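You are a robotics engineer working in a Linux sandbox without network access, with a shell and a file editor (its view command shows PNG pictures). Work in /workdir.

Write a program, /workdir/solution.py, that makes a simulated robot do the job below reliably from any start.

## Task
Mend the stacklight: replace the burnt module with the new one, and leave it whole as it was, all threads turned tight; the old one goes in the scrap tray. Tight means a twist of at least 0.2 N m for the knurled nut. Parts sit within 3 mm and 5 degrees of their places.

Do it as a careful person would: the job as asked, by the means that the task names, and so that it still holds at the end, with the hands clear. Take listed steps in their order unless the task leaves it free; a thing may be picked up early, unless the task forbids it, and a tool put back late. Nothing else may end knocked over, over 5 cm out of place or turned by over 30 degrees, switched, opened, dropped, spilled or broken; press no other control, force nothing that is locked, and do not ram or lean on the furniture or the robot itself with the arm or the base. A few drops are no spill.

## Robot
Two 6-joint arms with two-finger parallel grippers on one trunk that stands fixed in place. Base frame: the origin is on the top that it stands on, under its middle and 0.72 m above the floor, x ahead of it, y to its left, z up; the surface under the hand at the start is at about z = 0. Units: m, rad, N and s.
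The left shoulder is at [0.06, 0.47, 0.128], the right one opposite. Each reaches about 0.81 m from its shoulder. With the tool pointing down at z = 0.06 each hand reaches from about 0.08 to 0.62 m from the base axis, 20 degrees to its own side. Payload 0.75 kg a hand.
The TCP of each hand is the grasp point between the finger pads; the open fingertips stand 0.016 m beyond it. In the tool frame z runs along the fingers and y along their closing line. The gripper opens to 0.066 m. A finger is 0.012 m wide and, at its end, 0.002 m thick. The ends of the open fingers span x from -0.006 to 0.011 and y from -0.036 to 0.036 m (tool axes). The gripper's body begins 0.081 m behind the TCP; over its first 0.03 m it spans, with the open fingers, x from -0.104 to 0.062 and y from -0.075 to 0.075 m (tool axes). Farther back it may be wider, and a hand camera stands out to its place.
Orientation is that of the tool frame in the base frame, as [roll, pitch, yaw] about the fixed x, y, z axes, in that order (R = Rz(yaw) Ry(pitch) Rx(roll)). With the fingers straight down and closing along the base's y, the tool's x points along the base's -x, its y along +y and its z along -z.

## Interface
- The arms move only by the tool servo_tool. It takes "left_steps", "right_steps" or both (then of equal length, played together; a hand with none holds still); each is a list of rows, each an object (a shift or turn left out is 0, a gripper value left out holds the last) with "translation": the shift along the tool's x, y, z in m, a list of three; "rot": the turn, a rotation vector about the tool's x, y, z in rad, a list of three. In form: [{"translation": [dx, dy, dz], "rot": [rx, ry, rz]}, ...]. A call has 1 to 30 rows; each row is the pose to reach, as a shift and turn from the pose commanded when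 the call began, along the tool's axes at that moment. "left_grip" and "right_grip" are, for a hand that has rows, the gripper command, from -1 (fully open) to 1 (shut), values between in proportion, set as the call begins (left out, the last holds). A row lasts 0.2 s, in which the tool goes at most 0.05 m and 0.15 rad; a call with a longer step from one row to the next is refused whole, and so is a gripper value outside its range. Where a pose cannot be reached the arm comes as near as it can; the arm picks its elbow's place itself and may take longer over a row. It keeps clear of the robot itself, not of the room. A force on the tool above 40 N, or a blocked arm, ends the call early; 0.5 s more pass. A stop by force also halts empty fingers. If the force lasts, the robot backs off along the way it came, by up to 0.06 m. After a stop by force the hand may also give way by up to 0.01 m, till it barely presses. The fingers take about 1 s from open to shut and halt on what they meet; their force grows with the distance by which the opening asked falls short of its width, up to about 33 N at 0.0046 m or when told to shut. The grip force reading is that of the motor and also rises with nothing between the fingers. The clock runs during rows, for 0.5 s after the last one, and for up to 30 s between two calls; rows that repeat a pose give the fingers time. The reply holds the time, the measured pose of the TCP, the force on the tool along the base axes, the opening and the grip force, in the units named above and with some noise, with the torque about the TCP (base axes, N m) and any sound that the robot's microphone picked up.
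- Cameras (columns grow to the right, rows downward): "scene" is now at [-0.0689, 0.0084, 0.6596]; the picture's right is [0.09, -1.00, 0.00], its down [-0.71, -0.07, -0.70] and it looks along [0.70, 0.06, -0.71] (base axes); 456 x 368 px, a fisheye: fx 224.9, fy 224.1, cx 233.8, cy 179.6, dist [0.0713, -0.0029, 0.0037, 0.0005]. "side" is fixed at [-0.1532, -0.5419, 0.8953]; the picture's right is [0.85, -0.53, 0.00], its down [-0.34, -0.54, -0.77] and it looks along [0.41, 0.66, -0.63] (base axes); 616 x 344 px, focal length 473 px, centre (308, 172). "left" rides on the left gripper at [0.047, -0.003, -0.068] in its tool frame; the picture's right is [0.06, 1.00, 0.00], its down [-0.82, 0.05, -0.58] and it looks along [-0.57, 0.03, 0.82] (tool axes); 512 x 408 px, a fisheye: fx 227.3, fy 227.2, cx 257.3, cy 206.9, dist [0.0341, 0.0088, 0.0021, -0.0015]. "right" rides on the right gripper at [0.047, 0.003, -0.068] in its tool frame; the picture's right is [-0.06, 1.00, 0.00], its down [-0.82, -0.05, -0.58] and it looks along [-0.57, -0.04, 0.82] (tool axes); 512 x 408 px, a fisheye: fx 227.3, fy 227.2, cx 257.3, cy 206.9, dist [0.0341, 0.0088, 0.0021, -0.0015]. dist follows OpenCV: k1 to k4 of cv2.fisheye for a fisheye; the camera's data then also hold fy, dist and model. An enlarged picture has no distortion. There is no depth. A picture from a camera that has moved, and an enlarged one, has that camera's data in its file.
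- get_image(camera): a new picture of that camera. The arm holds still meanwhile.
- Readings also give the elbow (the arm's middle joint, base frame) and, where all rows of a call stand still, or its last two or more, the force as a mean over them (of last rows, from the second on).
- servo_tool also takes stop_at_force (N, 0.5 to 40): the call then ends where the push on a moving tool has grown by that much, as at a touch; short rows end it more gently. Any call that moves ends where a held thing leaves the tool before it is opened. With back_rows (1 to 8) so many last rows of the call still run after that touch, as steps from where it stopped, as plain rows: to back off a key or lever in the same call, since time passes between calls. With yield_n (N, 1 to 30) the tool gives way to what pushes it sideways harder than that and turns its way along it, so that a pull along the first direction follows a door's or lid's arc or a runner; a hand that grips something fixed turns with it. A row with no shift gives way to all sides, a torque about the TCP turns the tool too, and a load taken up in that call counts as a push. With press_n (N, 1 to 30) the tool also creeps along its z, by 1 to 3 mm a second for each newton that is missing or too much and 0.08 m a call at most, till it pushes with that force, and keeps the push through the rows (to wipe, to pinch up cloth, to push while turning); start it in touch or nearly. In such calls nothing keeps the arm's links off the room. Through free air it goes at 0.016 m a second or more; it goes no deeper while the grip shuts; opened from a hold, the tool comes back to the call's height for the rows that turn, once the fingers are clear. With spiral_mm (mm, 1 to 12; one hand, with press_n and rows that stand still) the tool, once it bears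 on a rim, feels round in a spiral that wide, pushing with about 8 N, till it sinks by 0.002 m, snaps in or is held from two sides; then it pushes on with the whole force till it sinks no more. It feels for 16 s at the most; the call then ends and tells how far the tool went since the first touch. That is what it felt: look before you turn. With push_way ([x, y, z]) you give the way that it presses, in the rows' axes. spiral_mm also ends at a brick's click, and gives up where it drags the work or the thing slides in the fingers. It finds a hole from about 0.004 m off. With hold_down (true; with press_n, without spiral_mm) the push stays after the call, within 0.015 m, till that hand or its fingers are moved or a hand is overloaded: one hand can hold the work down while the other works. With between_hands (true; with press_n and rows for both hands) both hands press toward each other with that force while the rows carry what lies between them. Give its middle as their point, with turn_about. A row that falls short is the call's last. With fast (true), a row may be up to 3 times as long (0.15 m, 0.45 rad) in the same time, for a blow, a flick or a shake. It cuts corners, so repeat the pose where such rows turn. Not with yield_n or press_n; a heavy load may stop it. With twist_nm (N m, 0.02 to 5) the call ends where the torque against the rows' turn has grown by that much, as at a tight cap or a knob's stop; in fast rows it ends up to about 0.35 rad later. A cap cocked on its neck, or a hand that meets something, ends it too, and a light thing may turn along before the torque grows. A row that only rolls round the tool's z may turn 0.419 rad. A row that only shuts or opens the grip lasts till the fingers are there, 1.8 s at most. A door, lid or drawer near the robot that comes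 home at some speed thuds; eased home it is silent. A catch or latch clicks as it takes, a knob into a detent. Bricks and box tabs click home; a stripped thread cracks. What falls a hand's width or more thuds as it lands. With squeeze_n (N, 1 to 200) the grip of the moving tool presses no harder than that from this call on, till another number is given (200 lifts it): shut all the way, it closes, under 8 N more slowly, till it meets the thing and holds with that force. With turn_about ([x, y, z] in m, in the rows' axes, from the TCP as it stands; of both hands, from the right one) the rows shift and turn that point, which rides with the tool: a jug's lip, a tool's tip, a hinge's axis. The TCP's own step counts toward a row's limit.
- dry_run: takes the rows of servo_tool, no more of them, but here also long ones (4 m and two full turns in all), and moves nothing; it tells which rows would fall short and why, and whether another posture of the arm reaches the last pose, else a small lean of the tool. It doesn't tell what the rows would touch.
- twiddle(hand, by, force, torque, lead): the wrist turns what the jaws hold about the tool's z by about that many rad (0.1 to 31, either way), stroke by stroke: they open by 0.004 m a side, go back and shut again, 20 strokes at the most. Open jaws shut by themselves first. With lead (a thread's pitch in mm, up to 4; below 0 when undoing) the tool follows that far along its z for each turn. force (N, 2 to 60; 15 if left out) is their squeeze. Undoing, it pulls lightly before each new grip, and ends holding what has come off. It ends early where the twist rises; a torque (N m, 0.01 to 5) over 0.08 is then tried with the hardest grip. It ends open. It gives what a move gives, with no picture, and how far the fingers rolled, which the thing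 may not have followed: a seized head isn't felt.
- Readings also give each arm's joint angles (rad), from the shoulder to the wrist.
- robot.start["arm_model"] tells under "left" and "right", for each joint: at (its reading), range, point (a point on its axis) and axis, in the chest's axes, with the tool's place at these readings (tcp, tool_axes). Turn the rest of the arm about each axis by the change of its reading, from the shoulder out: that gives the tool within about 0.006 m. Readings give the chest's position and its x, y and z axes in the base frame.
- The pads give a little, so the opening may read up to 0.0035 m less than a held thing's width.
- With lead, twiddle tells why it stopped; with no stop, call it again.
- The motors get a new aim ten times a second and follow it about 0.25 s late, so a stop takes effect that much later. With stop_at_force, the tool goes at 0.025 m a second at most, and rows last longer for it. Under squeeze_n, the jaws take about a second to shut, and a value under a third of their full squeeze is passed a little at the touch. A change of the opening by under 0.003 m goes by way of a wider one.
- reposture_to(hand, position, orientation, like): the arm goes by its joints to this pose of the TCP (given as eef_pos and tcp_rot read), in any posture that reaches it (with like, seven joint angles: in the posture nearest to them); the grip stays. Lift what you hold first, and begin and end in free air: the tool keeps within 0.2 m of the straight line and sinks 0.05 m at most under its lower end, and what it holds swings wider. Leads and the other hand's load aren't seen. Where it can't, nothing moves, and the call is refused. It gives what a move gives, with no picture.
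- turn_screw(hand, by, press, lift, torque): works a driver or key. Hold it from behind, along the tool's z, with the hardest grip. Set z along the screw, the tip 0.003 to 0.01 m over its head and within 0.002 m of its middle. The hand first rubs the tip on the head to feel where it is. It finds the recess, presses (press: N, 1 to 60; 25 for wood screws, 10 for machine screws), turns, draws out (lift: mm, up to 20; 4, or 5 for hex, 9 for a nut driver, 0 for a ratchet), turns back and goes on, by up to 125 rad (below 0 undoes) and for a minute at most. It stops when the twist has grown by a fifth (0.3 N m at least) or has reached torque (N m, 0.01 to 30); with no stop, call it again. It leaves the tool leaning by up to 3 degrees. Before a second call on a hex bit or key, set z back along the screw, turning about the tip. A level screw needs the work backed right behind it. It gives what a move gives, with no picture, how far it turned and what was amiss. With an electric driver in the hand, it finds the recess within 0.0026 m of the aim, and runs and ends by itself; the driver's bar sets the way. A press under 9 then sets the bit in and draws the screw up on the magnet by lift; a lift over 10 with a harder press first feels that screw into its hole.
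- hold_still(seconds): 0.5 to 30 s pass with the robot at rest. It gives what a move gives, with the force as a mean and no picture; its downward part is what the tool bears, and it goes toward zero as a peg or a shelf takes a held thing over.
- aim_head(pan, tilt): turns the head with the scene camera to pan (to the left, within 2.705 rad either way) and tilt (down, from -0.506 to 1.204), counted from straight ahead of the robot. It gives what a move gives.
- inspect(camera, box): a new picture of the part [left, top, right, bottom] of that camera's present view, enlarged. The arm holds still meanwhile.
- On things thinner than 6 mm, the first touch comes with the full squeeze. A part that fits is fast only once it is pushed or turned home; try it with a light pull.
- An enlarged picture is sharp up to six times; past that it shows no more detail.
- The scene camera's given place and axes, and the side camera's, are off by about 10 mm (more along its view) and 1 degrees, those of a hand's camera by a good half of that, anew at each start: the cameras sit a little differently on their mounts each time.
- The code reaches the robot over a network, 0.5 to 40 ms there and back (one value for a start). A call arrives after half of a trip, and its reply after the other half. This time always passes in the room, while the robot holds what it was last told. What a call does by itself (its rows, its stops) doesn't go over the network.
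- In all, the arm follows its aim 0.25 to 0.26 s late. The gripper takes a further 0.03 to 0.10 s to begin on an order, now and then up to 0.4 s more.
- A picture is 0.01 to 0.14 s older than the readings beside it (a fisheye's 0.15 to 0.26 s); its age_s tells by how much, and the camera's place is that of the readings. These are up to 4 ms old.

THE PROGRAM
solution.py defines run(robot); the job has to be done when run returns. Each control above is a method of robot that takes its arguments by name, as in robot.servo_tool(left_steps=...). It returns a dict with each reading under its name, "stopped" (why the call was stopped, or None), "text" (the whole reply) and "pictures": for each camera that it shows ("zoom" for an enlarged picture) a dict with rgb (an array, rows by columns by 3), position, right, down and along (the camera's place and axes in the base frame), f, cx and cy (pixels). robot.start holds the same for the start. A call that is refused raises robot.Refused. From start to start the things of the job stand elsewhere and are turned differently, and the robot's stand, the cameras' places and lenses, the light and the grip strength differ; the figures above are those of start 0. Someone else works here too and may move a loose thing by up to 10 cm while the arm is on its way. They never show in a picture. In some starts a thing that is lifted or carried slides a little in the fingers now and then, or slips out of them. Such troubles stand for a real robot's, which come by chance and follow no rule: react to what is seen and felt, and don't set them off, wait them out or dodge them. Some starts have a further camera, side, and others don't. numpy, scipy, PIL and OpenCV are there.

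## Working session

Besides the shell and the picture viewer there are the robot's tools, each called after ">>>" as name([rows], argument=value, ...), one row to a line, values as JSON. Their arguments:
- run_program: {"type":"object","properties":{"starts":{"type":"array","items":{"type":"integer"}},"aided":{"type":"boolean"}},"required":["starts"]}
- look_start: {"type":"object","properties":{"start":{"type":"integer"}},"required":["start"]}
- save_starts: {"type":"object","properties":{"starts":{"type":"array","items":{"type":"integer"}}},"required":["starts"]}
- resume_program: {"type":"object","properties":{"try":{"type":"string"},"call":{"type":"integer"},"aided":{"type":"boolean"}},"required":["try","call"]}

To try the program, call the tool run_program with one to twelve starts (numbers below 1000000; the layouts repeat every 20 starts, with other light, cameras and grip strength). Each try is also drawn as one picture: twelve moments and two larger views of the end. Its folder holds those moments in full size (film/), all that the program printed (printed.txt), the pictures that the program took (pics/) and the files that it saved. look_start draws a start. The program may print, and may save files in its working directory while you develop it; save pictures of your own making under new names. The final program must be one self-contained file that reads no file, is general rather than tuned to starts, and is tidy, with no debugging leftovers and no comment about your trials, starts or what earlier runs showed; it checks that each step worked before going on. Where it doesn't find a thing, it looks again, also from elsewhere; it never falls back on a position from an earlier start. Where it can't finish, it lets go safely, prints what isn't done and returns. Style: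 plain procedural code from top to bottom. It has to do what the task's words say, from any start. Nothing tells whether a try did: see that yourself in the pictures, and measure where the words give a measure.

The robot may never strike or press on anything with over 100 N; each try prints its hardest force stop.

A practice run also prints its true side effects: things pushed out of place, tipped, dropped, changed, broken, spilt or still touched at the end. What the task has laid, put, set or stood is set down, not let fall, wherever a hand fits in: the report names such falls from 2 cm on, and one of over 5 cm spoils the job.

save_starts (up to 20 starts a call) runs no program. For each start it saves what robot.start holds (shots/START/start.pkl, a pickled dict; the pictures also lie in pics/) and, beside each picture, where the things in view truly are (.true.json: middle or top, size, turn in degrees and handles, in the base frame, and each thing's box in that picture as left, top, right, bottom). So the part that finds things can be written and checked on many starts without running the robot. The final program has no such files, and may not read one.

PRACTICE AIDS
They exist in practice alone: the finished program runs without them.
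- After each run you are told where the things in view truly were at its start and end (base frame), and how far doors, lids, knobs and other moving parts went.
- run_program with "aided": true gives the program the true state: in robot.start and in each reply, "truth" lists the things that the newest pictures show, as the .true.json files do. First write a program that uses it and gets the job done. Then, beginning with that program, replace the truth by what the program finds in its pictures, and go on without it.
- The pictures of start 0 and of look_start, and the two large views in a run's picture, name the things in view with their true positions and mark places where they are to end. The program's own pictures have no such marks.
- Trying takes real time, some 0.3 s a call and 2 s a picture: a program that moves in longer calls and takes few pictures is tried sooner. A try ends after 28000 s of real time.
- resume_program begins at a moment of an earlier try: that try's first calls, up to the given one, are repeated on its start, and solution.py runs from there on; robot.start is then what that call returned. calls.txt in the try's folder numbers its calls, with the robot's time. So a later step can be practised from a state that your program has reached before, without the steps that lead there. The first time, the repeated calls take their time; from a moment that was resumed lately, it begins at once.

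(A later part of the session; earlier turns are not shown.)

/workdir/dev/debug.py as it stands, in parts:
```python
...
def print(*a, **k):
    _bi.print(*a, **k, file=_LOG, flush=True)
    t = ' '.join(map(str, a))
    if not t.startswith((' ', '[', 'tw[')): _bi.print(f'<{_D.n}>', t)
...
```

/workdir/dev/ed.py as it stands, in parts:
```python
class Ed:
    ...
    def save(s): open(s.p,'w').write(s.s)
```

>>> run_program(starts=[100,101,102,103,104,105,106,107,108,109], aided=false)

```text
start 100: the program ran to its end; ended at 672 s after 589 calls; force stops 0; side effects: none; picture: runs/044_start100/film.png
truly, at the start (base frame, m): green module middle [0.266, 0.14, 0.086], turned -90.0 degrees; new module middle [0.15, 0.075, 0.016], turned 59.0 degrees; red module middle [0.266, 0.14, 0.15], turned -90.0 degrees; buzzer module middle [0.266, 0.14, 0.177], turned -90.0 degrees; stacklight cover middle [0.266, 0.14, 0.193], turned -90.0 degrees; knurled nut middle [0.266, 0.14, 0.21], turned -90.0 degrees; burnt module middle [0.266, 0.14, 0.118], turned -90.0 degrees; scrap tray top [0.341, -0.015, 0.004], turned -90.0 degrees; thumb nut middle [0.216, -0.43, 0.011], turned -90.0 degrees; flanged bush middle [0.241, -0.348, 0.018], turned -90.0 degrees; flanged bush middle [0.241, -0.292, 0.018], turned -90.0 degrees; ring gear middle [0.386, -0.27, 0.012], turned -90.0 degrees; gear set leaflet middle [0.615, -0.49, 0.133], turned -90.0 degrees; flanged bush middle [0.241, -0.236, 0.018], turned -90.0 degrees; stacklight leaflet middle [0.559, 0.063, 0.133], turned -90.0 degrees; flanged bush middle [0.241, -0.18, 0.018], turned -90.0 degrees
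truly, at the end (base frame, m): green module middle [0.266, 0.14, 0.086], turned -90.0 degrees; new module middle [0.266, 0.14, 0.118], turned 55.0 degrees; red module middle [0.266, 0.141, 0.15], turned -75.0 degrees; buzzer module middle [0.266, 0.141, 0.177], turned -90.0 degrees; stacklight cover middle [0.266, 0.141, 0.193], turned -92.0 degrees; knurled nut middle [0.266, 0.14, 0.21], turned 128.0 degrees; burnt module middle [0.339, -0.008, 0.02], turned 16.0 degrees; scrap tray top [0.341, -0.015, 0.004], turned -90.0 degrees; thumb nut middle [0.216, -0.43, 0.011], turned -90.0 degrees; flanged bush middle [0.241, -0.348, 0.018], turned -90.0 degrees; flanged bush middle [0.241, -0.292, 0.018], turned -90.0 degrees; ring gear middle [0.386, -0.27, 0.012], turned -90.0 degrees; gear set leaflet middle [0.615, -0.49, 0.133], turned -90.0 degrees; flanged bush middle [0.241, -0.236, 0.018], turned -90.0 degrees; flanged bush middle [0.241, -0.18, 0.018], turned -90.0 degrees
The stacklight is mended.

start 101: the program ran to its end; ended at 684 s after 576 calls; force stops 0; side effects: none; picture: runs/044_start101/film.png
truly, at the start (base frame, m): green module middle [0.266, 0.24, 0.086], turned -90.0 degrees; new module middle [0.301, 0.299, 0.016], turned -46.0 degrees; red module middle [0.266, 0.24, 0.15], turned -90.0 degrees; buzzer module middle [0.266, 0.24, 0.177], turned -90.0 degrees; stacklight cover middle [0.266, 0.24, 0.193], turned -90.0 degrees; knurled nut middle [0.266, 0.24, 0.21], turned -90.0 degrees; burnt module middle [0.266, 0.24, 0.118], turned -90.0 degrees; scrap tray top [0.341, 0.085, 0.004], turned -90.0 degrees; thumb nut middle [0.216, -0.33, 0.011], turned -90.0 degrees; flanged bush middle [0.241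, -0.248, 0.018], turned -90.0 degrees; gear set leaflet middle [0.615, -0.39, 0.133], turned -90.0 degrees; flanged bush middle [0.241, -0.192, 0.018], turned -90.0 degrees; stacklight leaflet middle [0.58, 0.278, 0.133], turned -88.0 degrees; ring gear middle [0.386, -0.17, 0.012], turned -90.0 degrees; scrap tray middle [0.341, 0.085, 0.018], turned -90.0 degrees
truly, at the end (base frame, m): green module middle [0.266, 0.24, 0.086], turned -90.0 degrees; new module middle [0.266, 0.239, 0.118], turned 6.0 degrees; red module middle [0.266, 0.239, 0.15], turned -89.0 degrees; buzzer module middle [0.266, 0.239, 0.177], turned -90.0 degrees; stacklight cover middle [0.266, 0.239, 0.193], turned -89.0 degrees; knurled nut middle [0.266, 0.24, 0.21], turned 118.0 degrees; burnt module middle [0.334, 0.084, 0.02], turned -86.0 degrees; scrap tray top [0.341, 0.085, 0.004], turned -90.0 degrees; thumb nut middle [0.216, -0.33, 0.011], turned -90.0 degrees; flanged bush middle [0.241, -0.248, 0.018], turned -90.0 degrees; gear set leaflet middle [0.615, -0.39, 0.133], turned -90.0 degrees; flanged bush middle [0.241, -0.192, 0.018], turned -90.0 degrees; stacklight leaflet middle [0.58, 0.278, 0.133], turned -88.0 degrees; ring gear middle [0.386, -0.17, 0.012], turned -90.0 degrees
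The stacklight is mended.

start 102: the program ran to its end; ended at 700 s after 587 calls; force stops 0; side effects: none; picture: runs/044_start102/film.png
truly, at the start (base frame, m): green module middle [0.266, 0.14, 0.086], turned -90.0 degrees; new module middle [0.322, 0.098, 0.016], turned 20.0 degrees; red module middle [0.266, 0.14, 0.15], turned -90.0 degrees; buzzer module middle [0.266, 0.14, 0.177], turned -90.0 degrees; stacklight cover middle [0.266, 0.14, 0.193], turned -90.0 degrees; knurled nut middle [0.266, 0.14, 0.21], turned -90.0 degrees; burnt module middle [0.266, 0.14, 0.118], turned -90.0 degrees; scrap tray top [0.192, -0.009, 0.004], turned 148.0 degrees; thumb nut middle [0.216, -0.43, 0.011], turned -90.0 degrees; flanged bush middle [0.241, -0.348, 0.018], turned -90.0 degrees; flanged bush middle [0.241, -0.292, 0.018], turned -90.0 degrees; ring gear middle [0.386, -0.27, 0.012], turned -90.0 degrees; gear set leaflet middle [0.615, -0.49, 0.133], turned -90.0 degrees; flanged bush middle [0.241, -0.236, 0.018], turned -90.0 degrees; flanged bush middle [0.241, -0.18, 0.018], turned -90.0 degrees
truly, at the end (base frame, m): green module middle [0.265, 0.14, 0.086], turned -90.0 degrees; new module middle [0.265, 0.14, 0.118], turned 172.0 degrees; red module middle [0.266, 0.139, 0.15], turned -112.0 degrees; buzzer module middle [0.266, 0.14, 0.177], turned -106.0 degrees; stacklight cover middle [0.266, 0.139, 0.193], turned -91.0 degrees; knurled nut middle [0.266, 0.14, 0.21], turned 104.0 degrees; burnt module middle [0.199, -0.007, 0.02], turned -103.0 degrees; scrap tray top [0.192, -0.009, 0.004], turned 148.0 degrees; thumb nut middle [0.216, -0.43, 0.011], turned -90.0 degrees; flanged bush middle [0.241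, -0.348, 0.018], turned -90.0 degrees; flanged bush middle [0.241, -0.292, 0.018], turned -90.0 degrees; ring gear middle [0.386, -0.27, 0.012], turned -90.0 degrees; gear set leaflet middle [0.615, -0.49, 0.133], turned -90.0 degrees; flanged bush middle [0.241, -0.236, 0.018], turned -90.0 degrees; flanged bush middle [0.241, -0.18, 0.018], turned -90.0 degrees
The stacklight is mended.

start 103: the program ran to its end; ended at 679 s after 557 calls; force stops 0; side effects: none; picture: runs/044_start103/film.png
truly, at the start (base frame, m): green module middle [0.266, 0.14, 0.086], turned -90.0 degrees; new module middle [0.118, 0.053, 0.016], turned 31.0 degrees; red module middle [0.266, 0.14, 0.15], turned -90.0 degrees; buzzer module middle [0.266, 0.14, 0.177], turned -90.0 degrees; stacklight cover middle [0.266, 0.14, 0.193], turned -90.0 degrees; knurled nut middle [0.266, 0.14, 0.21], turned -90.0 degrees; burnt module middle [0.266, 0.14, 0.118], turned -90.0 degrees; scrap tray top [0.274, -0.011, 0.004], turned 11.0 degrees; thumb nut middle [0.216, -0.43, 0.011], turned -90.0 degrees; flanged bush middle [0.241, -0.348, 0.018], turned -90.0 degrees; flanged bush middle [0.241, -0.292, 0.018], turned -90.0 degrees; stacklight leaflet middle [0.473, 0.12, 0.133], turned -86.0 degrees; ring gear middle [0.386, -0.27, 0.012], turned -90.0 degrees; gear set leaflet middle [0.615, -0.49, 0.133], turned -90.0 degrees; flanged bush middle [0.241, -0.236, 0.018], turned -90.0 degrees; scrap tray middle [0.274, -0.011, 0.018], turned 11.0 degrees
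truly, at the end (base frame, m): green module middle [0.266, 0.14, 0.086], turned -90.0 degrees; new module middle [0.266, 0.141, 0.118], turned -38.0 degrees; red module middle [0.265, 0.141, 0.15], turned -96.0 degrees; buzzer module middle [0.266, 0.141, 0.177], turned -90.0 degrees; stacklight cover middle [0.265, 0.141, 0.193], turned -93.0 degrees; knurled nut middle [0.266, 0.14, 0.21], turned 87.0 degrees; burnt module middle [0.268, -0.014, 0.02], turned -96.0 degrees; scrap tray top [0.274, -0.011, 0.004], turned 11.0 degrees; thumb nut middle [0.216, -0.43, 0.011], turned -90.0 degrees; flanged bush middle [0.241, -0.348, 0.018], turned -90.0 degrees; flanged bush middle [0.241, -0.292, 0.018], turned -90.0 degrees; ring gear middle [0.386, -0.27, 0.012], turned -90.0 degrees; gear set leaflet middle [0.615, -0.49, 0.133], turned -90.0 degrees; flanged bush middle [0.241, -0.236, 0.018], turned -90.0 degrees; flanged bush middle [0.241, -0.18, 0.018], turned -90.0 degrees
The stacklight is mended.

start 104: the program ran to its end; ended at 768 s after 640 calls; force stops 0; side effects: none; picture: runs/044_start104/film.png
truly, at the start (base frame, m): green module middle [0.266, 0.14, 0.086], turned -90.0 degrees; new module middle [0.21, 0.098, 0.016], turned 39.0 degrees; red module middle [0.266, 0.14, 0.15], turned -90.0 degrees; buzzer module middle [0.266, 0.14, 0.177], turned -90.0 degrees; stacklight cover middle [0.266, 0.14, 0.193], turned -90.0 degrees; knurled nut middle [0.266, 0.14, 0.21], turned -90.0 degrees; burnt module middle [0.266, 0.14, 0.118], turned -90.0 degrees; scrap tray top [0.341, -0.015, 0.004], turned -90.0 degrees; thumb nut middle [0.216, -0.43, 0.011], turned -90.0 degrees; flanged bush middle [0.241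, -0.348, 0.018], turned -90.0 degrees; flanged bush middle [0.241, -0.292, 0.018], turned -90.0 degrees; ring gear middle [0.386, -0.27, 0.012], turned -90.0 degrees; gear set leaflet middle [0.615, -0.49, 0.133], turned -90.0 degrees; flanged bush middle [0.241, -0.236, 0.018], turned -90.0 degrees; flanged bush middle [0.241, -0.18, 0.018], turned -90.0 degrees; stacklight leaflet middle [0.571, 0.11, 0.133], turned -82.0 degrees
truly, at the end (base frame, m): green module middle [0.266, 0.14, 0.086], turned -90.0 degrees; new module middle [0.266, 0.139, 0.118], turned -86.0 degrees; red module middle [0.265, 0.14, 0.15], turned -87.0 degrees; buzzer module middle [0.265, 0.141, 0.177], turned -89.0 degrees; stacklight cover middle [0.266, 0.139, 0.193], turned -91.0 degrees; knurled nut middle [0.266, 0.14, 0.21], turned 132.0 degrees; burnt module middle [0.34, -0.016, 0.02], turned 18.0 degrees; scrap tray top [0.341, -0.015, 0.004], turned -90.0 degrees; thumb nut middle [0.216, -0.43, 0.011], turned -90.0 degrees; flanged bush middle [0.241, -0.348, 0.018], turned -90.0 degrees; flanged bush middle [0.241, -0.292, 0.018], turned -90.0 degrees; ring gear middle [0.386, -0.27, 0.012], turned -90.0 degrees; gear set leaflet middle [0.615, -0.49, 0.133], turned -90.0 degrees; flanged bush middle [0.241, -0.236, 0.018], turned -90.0 degrees; flanged bush middle [0.241, -0.18, 0.018], turned -90.0 degrees
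Setback: the burnt module is no longer under the hand.
The stacklight is mended.

start 105: the program ran to its end; ended at 668 s after 564 calls; force stops 0; side effects: none; picture: runs/044_start105/film.png
truly, at the start (base frame, m): green module middle [0.266, 0.24, 0.086], turned -90.0 degrees; new module middle [0.17, 0.055, 0.016], turned 20.0 degrees; red module middle [0.266, 0.24, 0.15], turned -90.0 degrees; buzzer module middle [0.266, 0.24, 0.177], turned -90.0 degrees; stacklight cover middle [0.266, 0.24, 0.193], turned -90.0 degrees; knurled nut middle [0.266, 0.24, 0.21], turned -90.0 degrees; burnt module middle [0.266, 0.24, 0.118], turned -90.0 degrees; scrap tray top [0.317, 0.122, 0.004], turned 180.0 degrees; thumb nut middle [0.216, -0.33, 0.011], turned -90.0 degrees; stacklight leaflet middle [0.546, 0.359, 0.133], turned -96.0 degrees; flanged bush middle [0.241, -0.248, 0.018], turned -90.0 degrees; gear set leaflet middle [0.615, -0.39, 0.133], turned -90.0 degrees; flanged bush middle [0.241, -0.192, 0.018], turned -90.0 degrees; scrap tray middle [0.317, 0.122, 0.018], turned 180.0 degrees; ring gear middle [0.386, -0.17, 0.012], turned -90.0 degrees
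truly, at the end (base frame, m): green module middle [0.266, 0.24, 0.086], turned -90.0 degrees; new module middle [0.266, 0.24, 0.118], turned 40.0 degrees; red module middle [0.266, 0.24, 0.15], turned -93.0 degrees; buzzer module middle [0.266, 0.241, 0.177], turned 163.0 degrees; stacklight cover middle [0.265, 0.24, 0.193], turned -82.0 degrees; knurled nut middle [0.266, 0.24, 0.21], turned 103.0 degrees; burnt module middle [0.322, 0.119, 0.02], turned -83.0 degrees; scrap tray top [0.317, 0.122, 0.004], turned 180.0 degrees; thumb nut middle [0.216, -0.33, 0.011], turned -90.0 degrees; stacklight leaflet middle [0.546, 0.359, 0.133], turned -96.0 degrees; flanged bush middle [0.241, -0.248, 0.018], turned -90.0 degrees; gear set leaflet middle [0.615, -0.39, 0.133], turned -90.0 degrees; flanged bush middle [0.241, -0.192, 0.018], turned -90.0 degrees; ring gear middle [0.386, -0.17, 0.012], turned -90.0 degrees
Setback: the buzzer is no longer under the hand.
The stacklight is mended.

start 106: the program ran to its end; ended at 735 s after 617 calls; force stops 0; side effects: none; picture: runs/044_start106/film.png
truly, at the start (base frame, m): green module middle [0.266, 0.14, 0.086], turned -90.0 degrees; new module middle [0.289, 0.237, 0.016], turned 167.0 degrees; red module middle [0.266, 0.14, 0.15], turned -90.0 degrees; buzzer module middle [0.266, 0.14, 0.177], turned -90.0 degrees; stacklight cover middle [0.266, 0.14, 0.193], turned -90.0 degrees; knurled nut middle [0.266, 0.14, 0.21], turned -90.0 degrees; burnt module middle [0.266, 0.14, 0.118], turned -90.0 degrees; scrap tray top [0.341, -0.015, 0.004], turned -90.0 degrees; thumb nut middle [0.216, -0.43, 0.011], turned -90.0 degrees; flanged bush middle [0.241, -0.348, 0.018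], turned -90.0 degrees; flanged bush middle [0.241, -0.292, 0.018], turned -90.0 degrees; stacklight leaflet middle [0.53, 0.2, 0.133], turned -96.0 degrees; ring gear middle [0.386, -0.27, 0.012], turned -90.0 degrees; flanged bush middle [0.241, -0.236, 0.018], turned -90.0 degrees; gear set leaflet middle [0.615, -0.49, 0.133], turned -90.0 degrees; flanged bush middle [0.241, -0.18, 0.018], turned -90.0 degrees
truly, at the end (base frame, m): green module middle [0.265, 0.14, 0.086], turned -90.0 degrees; new module middle [0.265, 0.139, 0.118], turned 15.0 degrees; red module middle [0.266, 0.139, 0.15], turned -121.0 degrees; buzzer module middle [0.266, 0.139, 0.177], turned -89.0 degrees; stacklight cover middle [0.266, 0.139, 0.193], turned -91.0 degrees; knurled nut middle [0.266, 0.14, 0.21], turned 129.0 degrees; burnt module middle [0.33, -0.009, 0.02], turned 11.0 degrees; scrap tray top [0.341, -0.015, 0.004], turned -90.0 degrees; thumb nut middle [0.216, -0.43, 0.011], turned -90.0 degrees; flanged bush middle [0.241, -0.348, 0.018], turned -90.0 degrees; flanged bush middle [0.241, -0.292, 0.018], turned -90.0 degrees; ring gear middle [0.386, -0.27, 0.012], turned -90.0 degrees; flanged bush middle [0.241, -0.236, 0.018], turned -90.0 degrees; gear set leaflet middle [0.615, -0.49, 0.133], turned -90.0 degrees; flanged bush middle [0.241, -0.18, 0.018], turned -90.0 degrees; stacklight leaflet middle [0.53, 0.2, 0.133], turned -96.0 degrees
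The stacklight is mended.

start 107: the program ran to its end; ended at 868 s after 699 calls; force stops 0; side effects: none; picture: runs/044_start107/film.png
truly, at the start (base frame, m): green module middle [0.266, 0.14, 0.086], turned -90.0 degrees; new module middle [0.17, 0.174, 0.016], turned -106.0 degrees; red module middle [0.266, 0.14, 0.15], turned -90.0 degrees; buzzer module middle [0.266, 0.14, 0.177], turned -90.0 degrees; stacklight cover middle [0.266, 0.14, 0.193], turned -90.0 degrees; knurled nut middle [0.266, 0.14, 0.21], turned -90.0 degrees; burnt module middle [0.266, 0.14, 0.118], turned -90.0 degrees; scrap tray top [0.341, -0.015, 0.004], turned -90.0 degrees; thumb nut middle [0.216, -0.43, 0.011], turned -90.0 degrees; flanged bush middle [0.241, -0.348, 0.018], turned -90.0 degrees; flanged bush middle [0.241, -0.292, 0.018], turned -90.0 degrees; ring gear middle [0.386, -0.27, 0.012], turned -90.0 degrees; gear set leaflet middle [0.615, -0.49, 0.133], turned -90.0 degrees; flanged bush middle [0.241, -0.236, 0.018], turned -90.0 degrees; flanged bush middle [0.241, -0.18, 0.018], turned -90.0 degrees; stacklight leaflet middle [0.548, 0.085, 0.133], turned -87.0 degrees
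truly, at the end (base frame, m): green module middle [0.266, 0.14, 0.086], turned -90.0 degrees; new module middle [0.266, 0.14, 0.118], turned 177.0 degrees; red module middle [0.266, 0.141, 0.15], turned -133.0 degrees; buzzer module middle [0.266, 0.141, 0.177], turned -90.0 degrees; stacklight cover middle [0.267, 0.14, 0.193], turned -98.0 degrees; knurled nut middle [0.266, 0.14, 0.21], turned -21.0 degrees; burnt module middle [0.353, -0.01, 0.02], turned -11.0 degrees; scrap tray top [0.341, -0.015, 0.004], turned -90.0 degrees; thumb nut middle [0.216, -0.43, 0.011], turned -90.0 degrees; flanged bush middle [0.241, -0.348, 0.018], turned -90.0 degrees; flanged bush middle [0.241, -0.292, 0.018], turned -90.0 degrees; ring gear middle [0.386, -0.27, 0.012], turned -90.0 degrees; gear set leaflet middle [0.615, -0.49, 0.133], turned -90.0 degrees; flanged bush middle [0.241, -0.236, 0.018], turned -90.0 degrees; flanged bush middle [0.241, -0.18, 0.018], turned -90.0 degrees
Setback: the nut left the fingers.
The stacklight is mended.

start 108: the program ran to its end; ended at 658 s after 551 calls; force stops 0; side effects: none; picture: runs/044_start108/film.png
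truly, at the start (base frame, m): green module middle [0.316, 0.24, 0.086], turned -90.0 degrees; new module middle [0.184, 0.086, 0.016], turned -101.0 degrees; red module middle [0.316, 0.24, 0.15], turned -90.0 degrees; buzzer module middle [0.316, 0.24, 0.177], turned -90.0 degrees; stacklight cover middle [0.316, 0.24, 0.193], turned -90.0 degrees; knurled nut middle [0.316, 0.24, 0.21], turned -90.0 degrees; burnt module middle [0.316, 0.24, 0.118], turned -90.0 degrees; scrap tray top [0.391, 0.085, 0.004], turned -90.0 degrees; thumb nut middle [0.266, -0.33, 0.011], turned -90.0 degrees; flanged bush middle [0.291, -0.248, 0.018], turned -90.0 degrees; flanged bush middle [0.291, -0.192, 0.018], turned -90.0 degrees; socket middle [0.066, 0.18, 0.014], turned -96.0 degrees; gear set leaflet middle [0.665, -0.39, 0.133], turned -90.0 degrees
truly, at the end (base frame, m): green module middle [0.316, 0.24, 0.086], turned -90.0 degrees; new module middle [0.316, 0.24, 0.118], turned -57.0 degrees; red module middle [0.315, 0.24, 0.15], turned -106.0 degrees; buzzer module middle [0.316, 0.239, 0.177], turned -106.0 degrees; stacklight cover middle [0.315, 0.24, 0.193], turned -90.0 degrees; knurled nut middle [0.316, 0.24, 0.21], turned 179.0 degrees; burnt module middle [0.397, 0.074, 0.02], turned -110.0 degrees; scrap tray top [0.391, 0.085, 0.004], turned -90.0 degrees; thumb nut middle [0.266, -0.33, 0.011], turned -90.0 degrees; flanged bush middle [0.291, -0.248, 0.018], turned -90.0 degrees; flanged bush middle [0.291, -0.192, 0.018], turned -90.0 degrees; gear set leaflet middle [0.665, -0.39, 0.133], turned -90.0 degrees
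The stacklight is mended.

start 109: the program ran to its end; ended at 944 s after 712 calls; force stops 0; side effects: none; picture: runs/044_start109/film.png
truly, at the start (base frame, m): green module middle [0.316, -0.01, 0.086], turned -90.0 degrees; new module middle [0.394, 0.034, 0.016], turned 146.0 degrees; red module middle [0.316, -0.01, 0.15], turned -90.0 degrees; buzzer module middle [0.316, -0.01, 0.177], turned -90.0 degrees; stacklight cover middle [0.316, -0.01, 0.193], turned -90.0 degrees; knurled nut middle [0.316, -0.01, 0.21], turned -90.0 degrees; burnt module middle [0.316, -0.01, 0.118], turned -90.0 degrees; scrap tray top [0.258, -0.129, 0.004], turned 88.0 degrees; scrap tray middle [0.258, -0.129, 0.018], turned 88.0 degrees; flanged bush middle [0.291, -0.33, 0.018], turned -90.0 degrees; socket middle [0.066, -0.07, 0.014], turned -96.0 degrees; flanged bush middle [0.291, -0.386, 0.018], turned -90.0 degrees
truly, at the end (base frame, m): green module middle [0.316, -0.01, 0.086], turned -93.0 degrees; new module middle [0.315, -0.01, 0.118], turned -43.0 degrees; red module middle [0.315, -0.01, 0.15], turned -98.0 degrees; buzzer module middle [0.316, -0.01, 0.177], turned -128.0 degrees; stacklight cover middle [0.317, -0.01, 0.193], turned 28.0 degrees; knurled nut middle [0.316, -0.01, 0.21], turned -123.0 degrees; burnt module middle [0.261, -0.13, 0.02], turned -94.0 degrees; scrap tray top [0.258, -0.129, 0.004], turned 88.0 degrees; flanged bush middle [0.291, -0.498, 0.018], turned -90.0 degrees; flanged bush middle [0.291, -0.442, 0.018], turned -90.0 degrees; flanged bush middle [0.291, -0.386, 0.018], turned -90.0 degrees; thumb nut middle [0.266, -0.58, 0.011], turned -90.0 degrees; flanged bush middle [0.291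, -0.33, 0.018], turned -90.0 degrees; ring gear middle [0.436, -0.42, 0.012], turned -90.0 degrees
The stacklight is mended.
```

View /workdir/runs/044_start107/film.png

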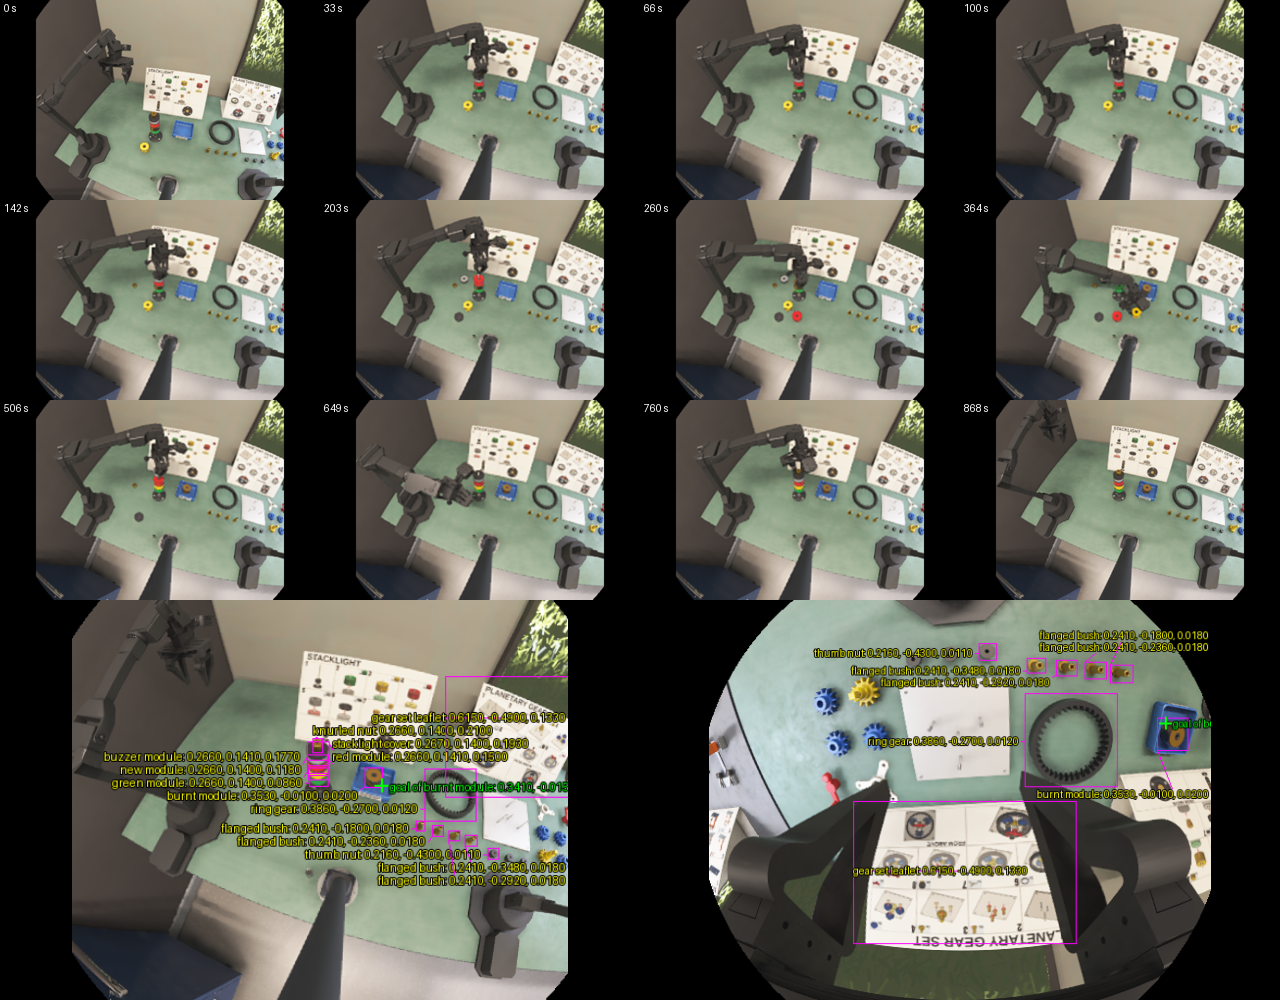

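```bash
cd /workdir && ls runs/044_start107 runs/044_start107/film | head -40 && tail -25 runs/044_start107/calls.txt | cut -c1-260 && cat dev/torq.py
```

```text
runs/044_start107:
calls.txt
film
film.png
pics
printed.txt
solution.py

runs/044_start107/film:
00_0s.png
01_33s.png
02_66s.png
03_100s.png
04_142s.png
05_203s.png
06_260s.png
07_364s.png
08_506s.png
09_649s.png
10_760s.png
11_868s.png
675 839.8 s servo_tool
676 840.5 s servo_tool
677 843.9 s servo_tool
678 847.2 s servo_tool
679 847.9 s servo_tool
680 848.6 s servo_tool
681 849.3 s servo_tool
682 850.0 s servo_tool
683 850.8 s servo_tool
684 851.5 s servo_tool
685 852.2 s servo_tool
686 852.9 s servo_tool
687 853.6 s servo_tool
688 854.4 s servo_tool
689 855.1 s servo_tool
690 855.8 s servo_tool
691 856.7 s servo_tool
692 858.4 s servo_tool
693 860.4 s servo_tool
694 861.7 s servo_tool
695 862.4 s servo_tool
696 863.5 s hold_still
697 863.5 s inspect
698 867.0 s servo_tool
699 867.7 s servo_tool

def breakaway(job, tag):
    arm, nut, span = job.worker, job.parts['nut'], stroke_span(job)
    reach_on_stack(job, nut); set_fingers(job, arm, 0.046); spin_hand(job, span[0] - hand_angle(job, span)); idle = []
    for _ in range(4): spin_hand(job, FINE_TURN); idle.append(-_tw0(job))
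    regrip_nut(job, span, span[0] + 4 * FINE_TURN); out = []
    for _ in range(14): spin_hand(job, 0.06, follow=True); out.append(-_tw0(job) - np.median(idle))
    spin_hand(job, span[1] - hand_angle(job, span), follow=True)
    print(); print(tag, 'undoing twist', ' '.join('%.2f' % t for t in out))
    set_fingers(job, arm, 0.046); spin_hand(job, -hand_angle(job, span)); let_go(job, arm, 0, 0.04); nut.place = 'stack'
_bring0 = bring
def bring(job, part, goal):
    breakaway(job, 'as found')
    for _ in range(2):
        _bring0(job, part, 'tight'); breakaway(job, 'retightened')
    return_ = _bring0(job, part, 'tight')
    raise Setback('over')
```

```bash
cd /workdir && for s in 104 105 107; do echo == $s; cat runs/044_start$s/printed.txt; ls runs/044_start$s/pics | grep png | wc -l; done; ls runs/044_start104/pics | grep png | tr '\n' ' '; echo; grep -n -v servo_tool runs/044_start104/calls.txt | grep -v hold_still | awk '{printf "%s:%s ", $2,$4} END {print ""}'; cat runs/044_start104/pics/$(ls runs/044_start104/pics | grep json | sed -n 30p)
```

```text
== 104
Setback: the burnt module is no longer under the hand.
The stacklight is mended.
103
== 105
Setback: the buzzer is no longer under the hand.
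The stacklight is mended.
90
== 107
Setback: the nut left the fingers.
The stacklight is mended.
107
000_left.png 000_right.png 000_scene.png 000_side.png 004_scene.png 006_zoom.png 010_zoom.png 012_zoom.png 015_zoom.png 018_zoom.png 020_zoom.png 024_zoom.png 026_zoom.png 030_zoom.png 033_zoom.png 045_zoom.png 054_zoom.png 061_zoom.png 070_zoom.png 079_zoom.png 088_zoom.png 097_zoom.png 107_zoom.png 109_zoom.png 113_zoom.png 128_zoom.png 131_zoom.png 140_zoom.png 143_zoom.png 144_zoom.png 148_zoom.png 163_zoom.png 167_zoom.png 179_zoom.png 182_zoom.png 183_zoom.png 186_zoom.png 201_zoom.png 204_zoom.png 217_zoom.png 220_zoom.png 221_zoom.png 225_zoom.png 240_zoom.png 243_zoom.png 254_zoom.png 257_zoom.png 258_zoom.png 259_zoom.png 262_zoom.png 275_zoom.png 280_zoom.png 282_zoom.png 285_zoom.png 289_zoom.png 293_zoom.png 296_zoom.png 306_zoom.png 310_zoom.png 312_zoom.png 314_zoom.png 330_zoom.png 331_zoom.png 334_zoom.png 337_zoom.png 347_zoom.png 351_zoom.png 364_zoom.png 367_zoom.png 370_zoom.png 382_zoom.png 410_zoom.png 411_zoom.png 414_zoom.png 418_zoom.png 431_zoom.png 457_zoom.png 458_zoom.png 461_zoom.png 464_zoom.png 477_zoom.png 501_zoom.png 502_zoom.png 505_zoom.png 508_zoom.png 517_zoom.png 542_zoom.png 543_zoom.png 546_zoom.png 549_zoom.png 561_zoom.png 580_zoom.png 583_zoom.png 586_zoom.png 602_zoom.png 612_zoom.png 623_zoom.png 632_zoom.png 642_zoom.png 652_zoom.png 663_zoom.png 678_zoom.png 690_zoom.png 
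4.4:aim_head 4.4:get_image 5.9:aim_head 6.0:inspect 10.5:inspect 12.2:inspect 17.1:inspect 19.6:inspect 21.9:inspect 24.2:inspect 25.9:inspect 28.4:inspect 30.9:inspect 40.1:inspect 51.5:inspect 61.5:inspect 72.6:inspect 83.8:inspect 94.9:inspect 106.2:inspect 115.6:inspect 118.2:inspect 123.8:inspect 138.3:inspect 141.0:inspect 147.7:inspect 151.3:inspect 151.6:inspect 156.3:inspect 170.3:inspect 173.0:inspect 182.3:inspect 185.8:inspect 186.1:inspect 190.7:inspect 204.5:inspect 207.5:inspect 217.4:inspect 222.0:inspect 222.2:inspect 229.0:inspect 245.4:inspect 248.9:inspect 258.0:inspect 263.0:inspect 263.1:inspect 263.3:inspect 268.0:inspect 277.7:inspect 290.4:inspect 292.1:inspect 295.3:inspect 303.1:inspect 310.0:inspect 313.2:inspect 322.2:inspect 327.5:inspect 332.1:inspect 333.4:inspect 349.8:inspect 349.9:inspect 357.6:inspect 360.9:inspect 370.4:inspect 380.3:inspect 391.0:inspect 396.0:inspect 399.4:inspect 413.7:inspect 439.5:inspect 439.8:inspect 446.8:inspect 450.1:inspect 465.9:inspect 488.5:inspect 488.8:inspect 494.4:inspect 497.5:inspect 510.0:inspect 529.8:inspect 530.0:inspect 535.2:inspect 538.0:inspect 548.4:inspect 568.8:inspect 569.1:inspect 575.0:inspect 580.6:inspect 593.0:inspect 608.1:inspect 610.6:inspect 613.0:inspect 626.0:inspect 643.8:inspect 661.9:inspect 679.0:inspect 695.6:inspect 713.0:inspect 731.0:inspect 752.5:inspect 763.8:inspect 
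{"position": [-0.089, 0.0208, 0.6383], "right": [0.2813, -0.9596, 0.0], "down": [-0.8321, -0.2439, -0.4981], "along": [0.478, 0.1401, -0.8671], "f": 255.2, "cx": 239.4, "cy": 218.9, "age_s": 0.16}
```

```bash
cd /workdir && cat > dev/sheet.py <<'EOF'
import sys,cv2,numpy as np,glob
run=sys.argv[1]; lo,hi=int(sys.argv[2]),int(sys.argv[3]); out=sys.argv[4]
fs=[f for f in sorted(glob.glob(f'runs/{run}/pics/*.png')) if lo<=int(f.split('/')[-1][:3])<=hi]
ims=[]
for f in fs:
    im=cv2.resize(cv2.imread(f),(250,250)); cv2.putText(im,f.split('/')[-1][:3],(3,16),0,0.6,(0,0,255),2); ims.append(im)
while len(ims)%5: ims.append(np.zeros_like(ims[0]))
cv2.imwrite(out,np.vstack([np.hstack(ims[i:i+5]) for i in range(0,len(ims),5)]))
EOF
python3 dev/sheet.py 044_start104 254 351 /tmp/s104.png; python3 dev/sheet.py 044_start105 380 470 /tmp/s105.png; python3 dev/sheet.py 044_start107 500 640 /tmp/s107.png
```

```text
(no output)
```

View /tmp/s104.png

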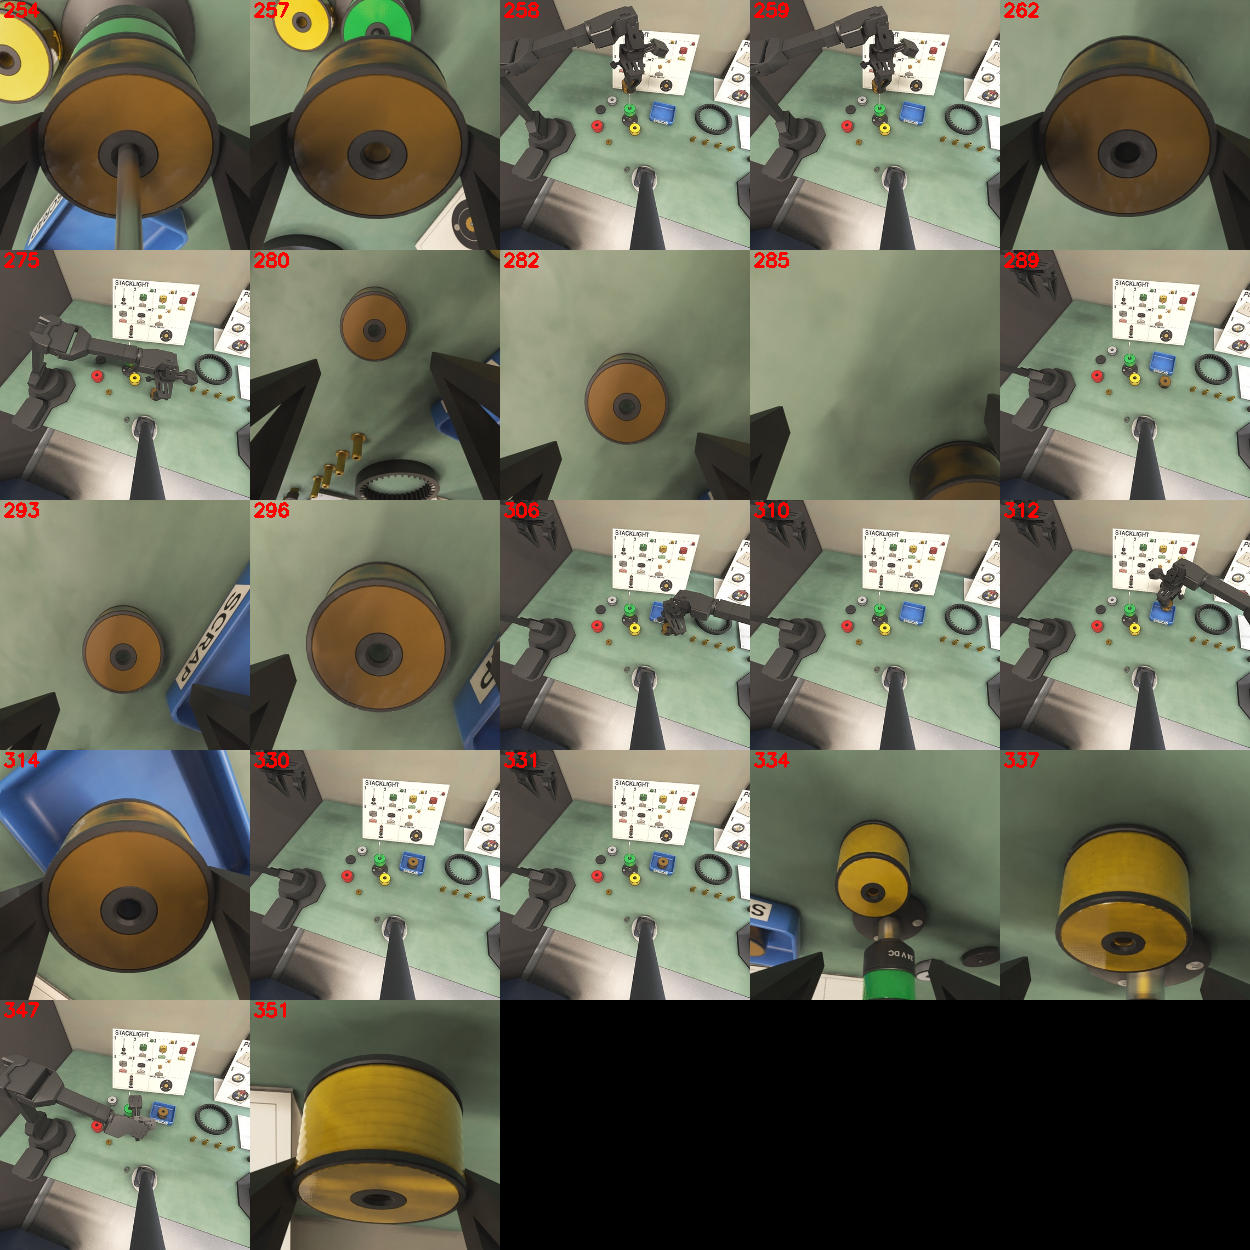

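View /tmp/s105.png

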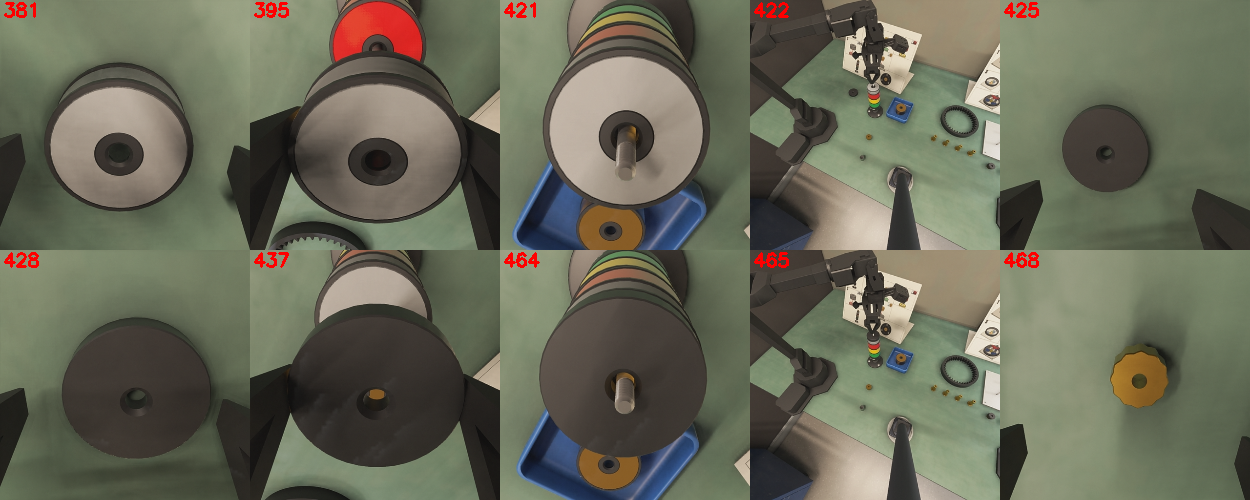

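View /tmp/s107.png

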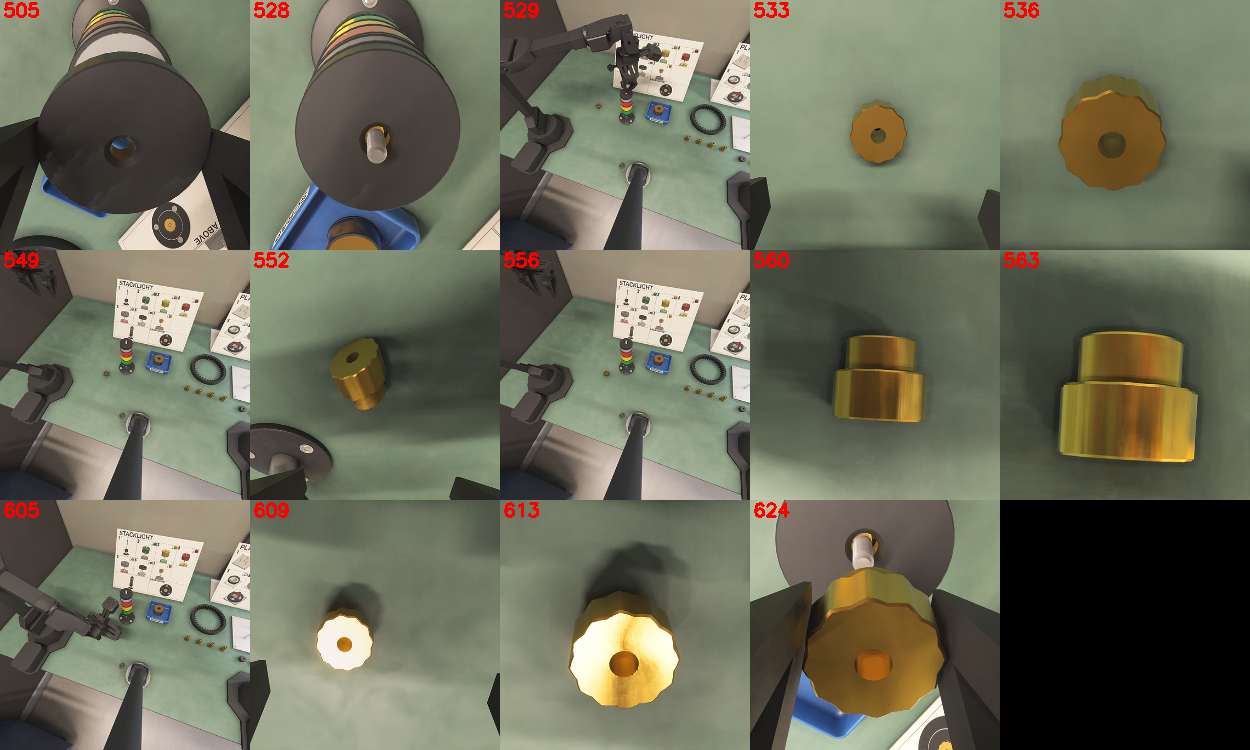

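```bash
cd /workdir && python3 - <<'EOF'
from dev.ed import Ed
e=Ed()
e.sub('''    else:
        nut.place = "tight"
''','''    else:
        nut.place, job.twist = "tight", max(twists)
''')
e.sub('''        print("The stacklight is mended.")
''','''        print(f"The stacklight is mended. Its nut is turned to {job.twist:.2f} N m.")
''')
e.save()
EOF
diff dev/src_v042.py src.py; cp src.py dev/src_v045.py; cp src.py solution.py; awk 'length>120' solution.py | wc -l; python3 -c "import ast;ast.parse(open('solution.py').read())"
```

```text
1550c1550
<         nut.place = "tight"
---
>         nut.place, job.twist = "tight", max(twists)
1663c1663
<         print("The stacklight is mended.")
---
>         print(f"The stacklight is mended. Its nut is turned to {job.twist:.2f} N m.")
0
```

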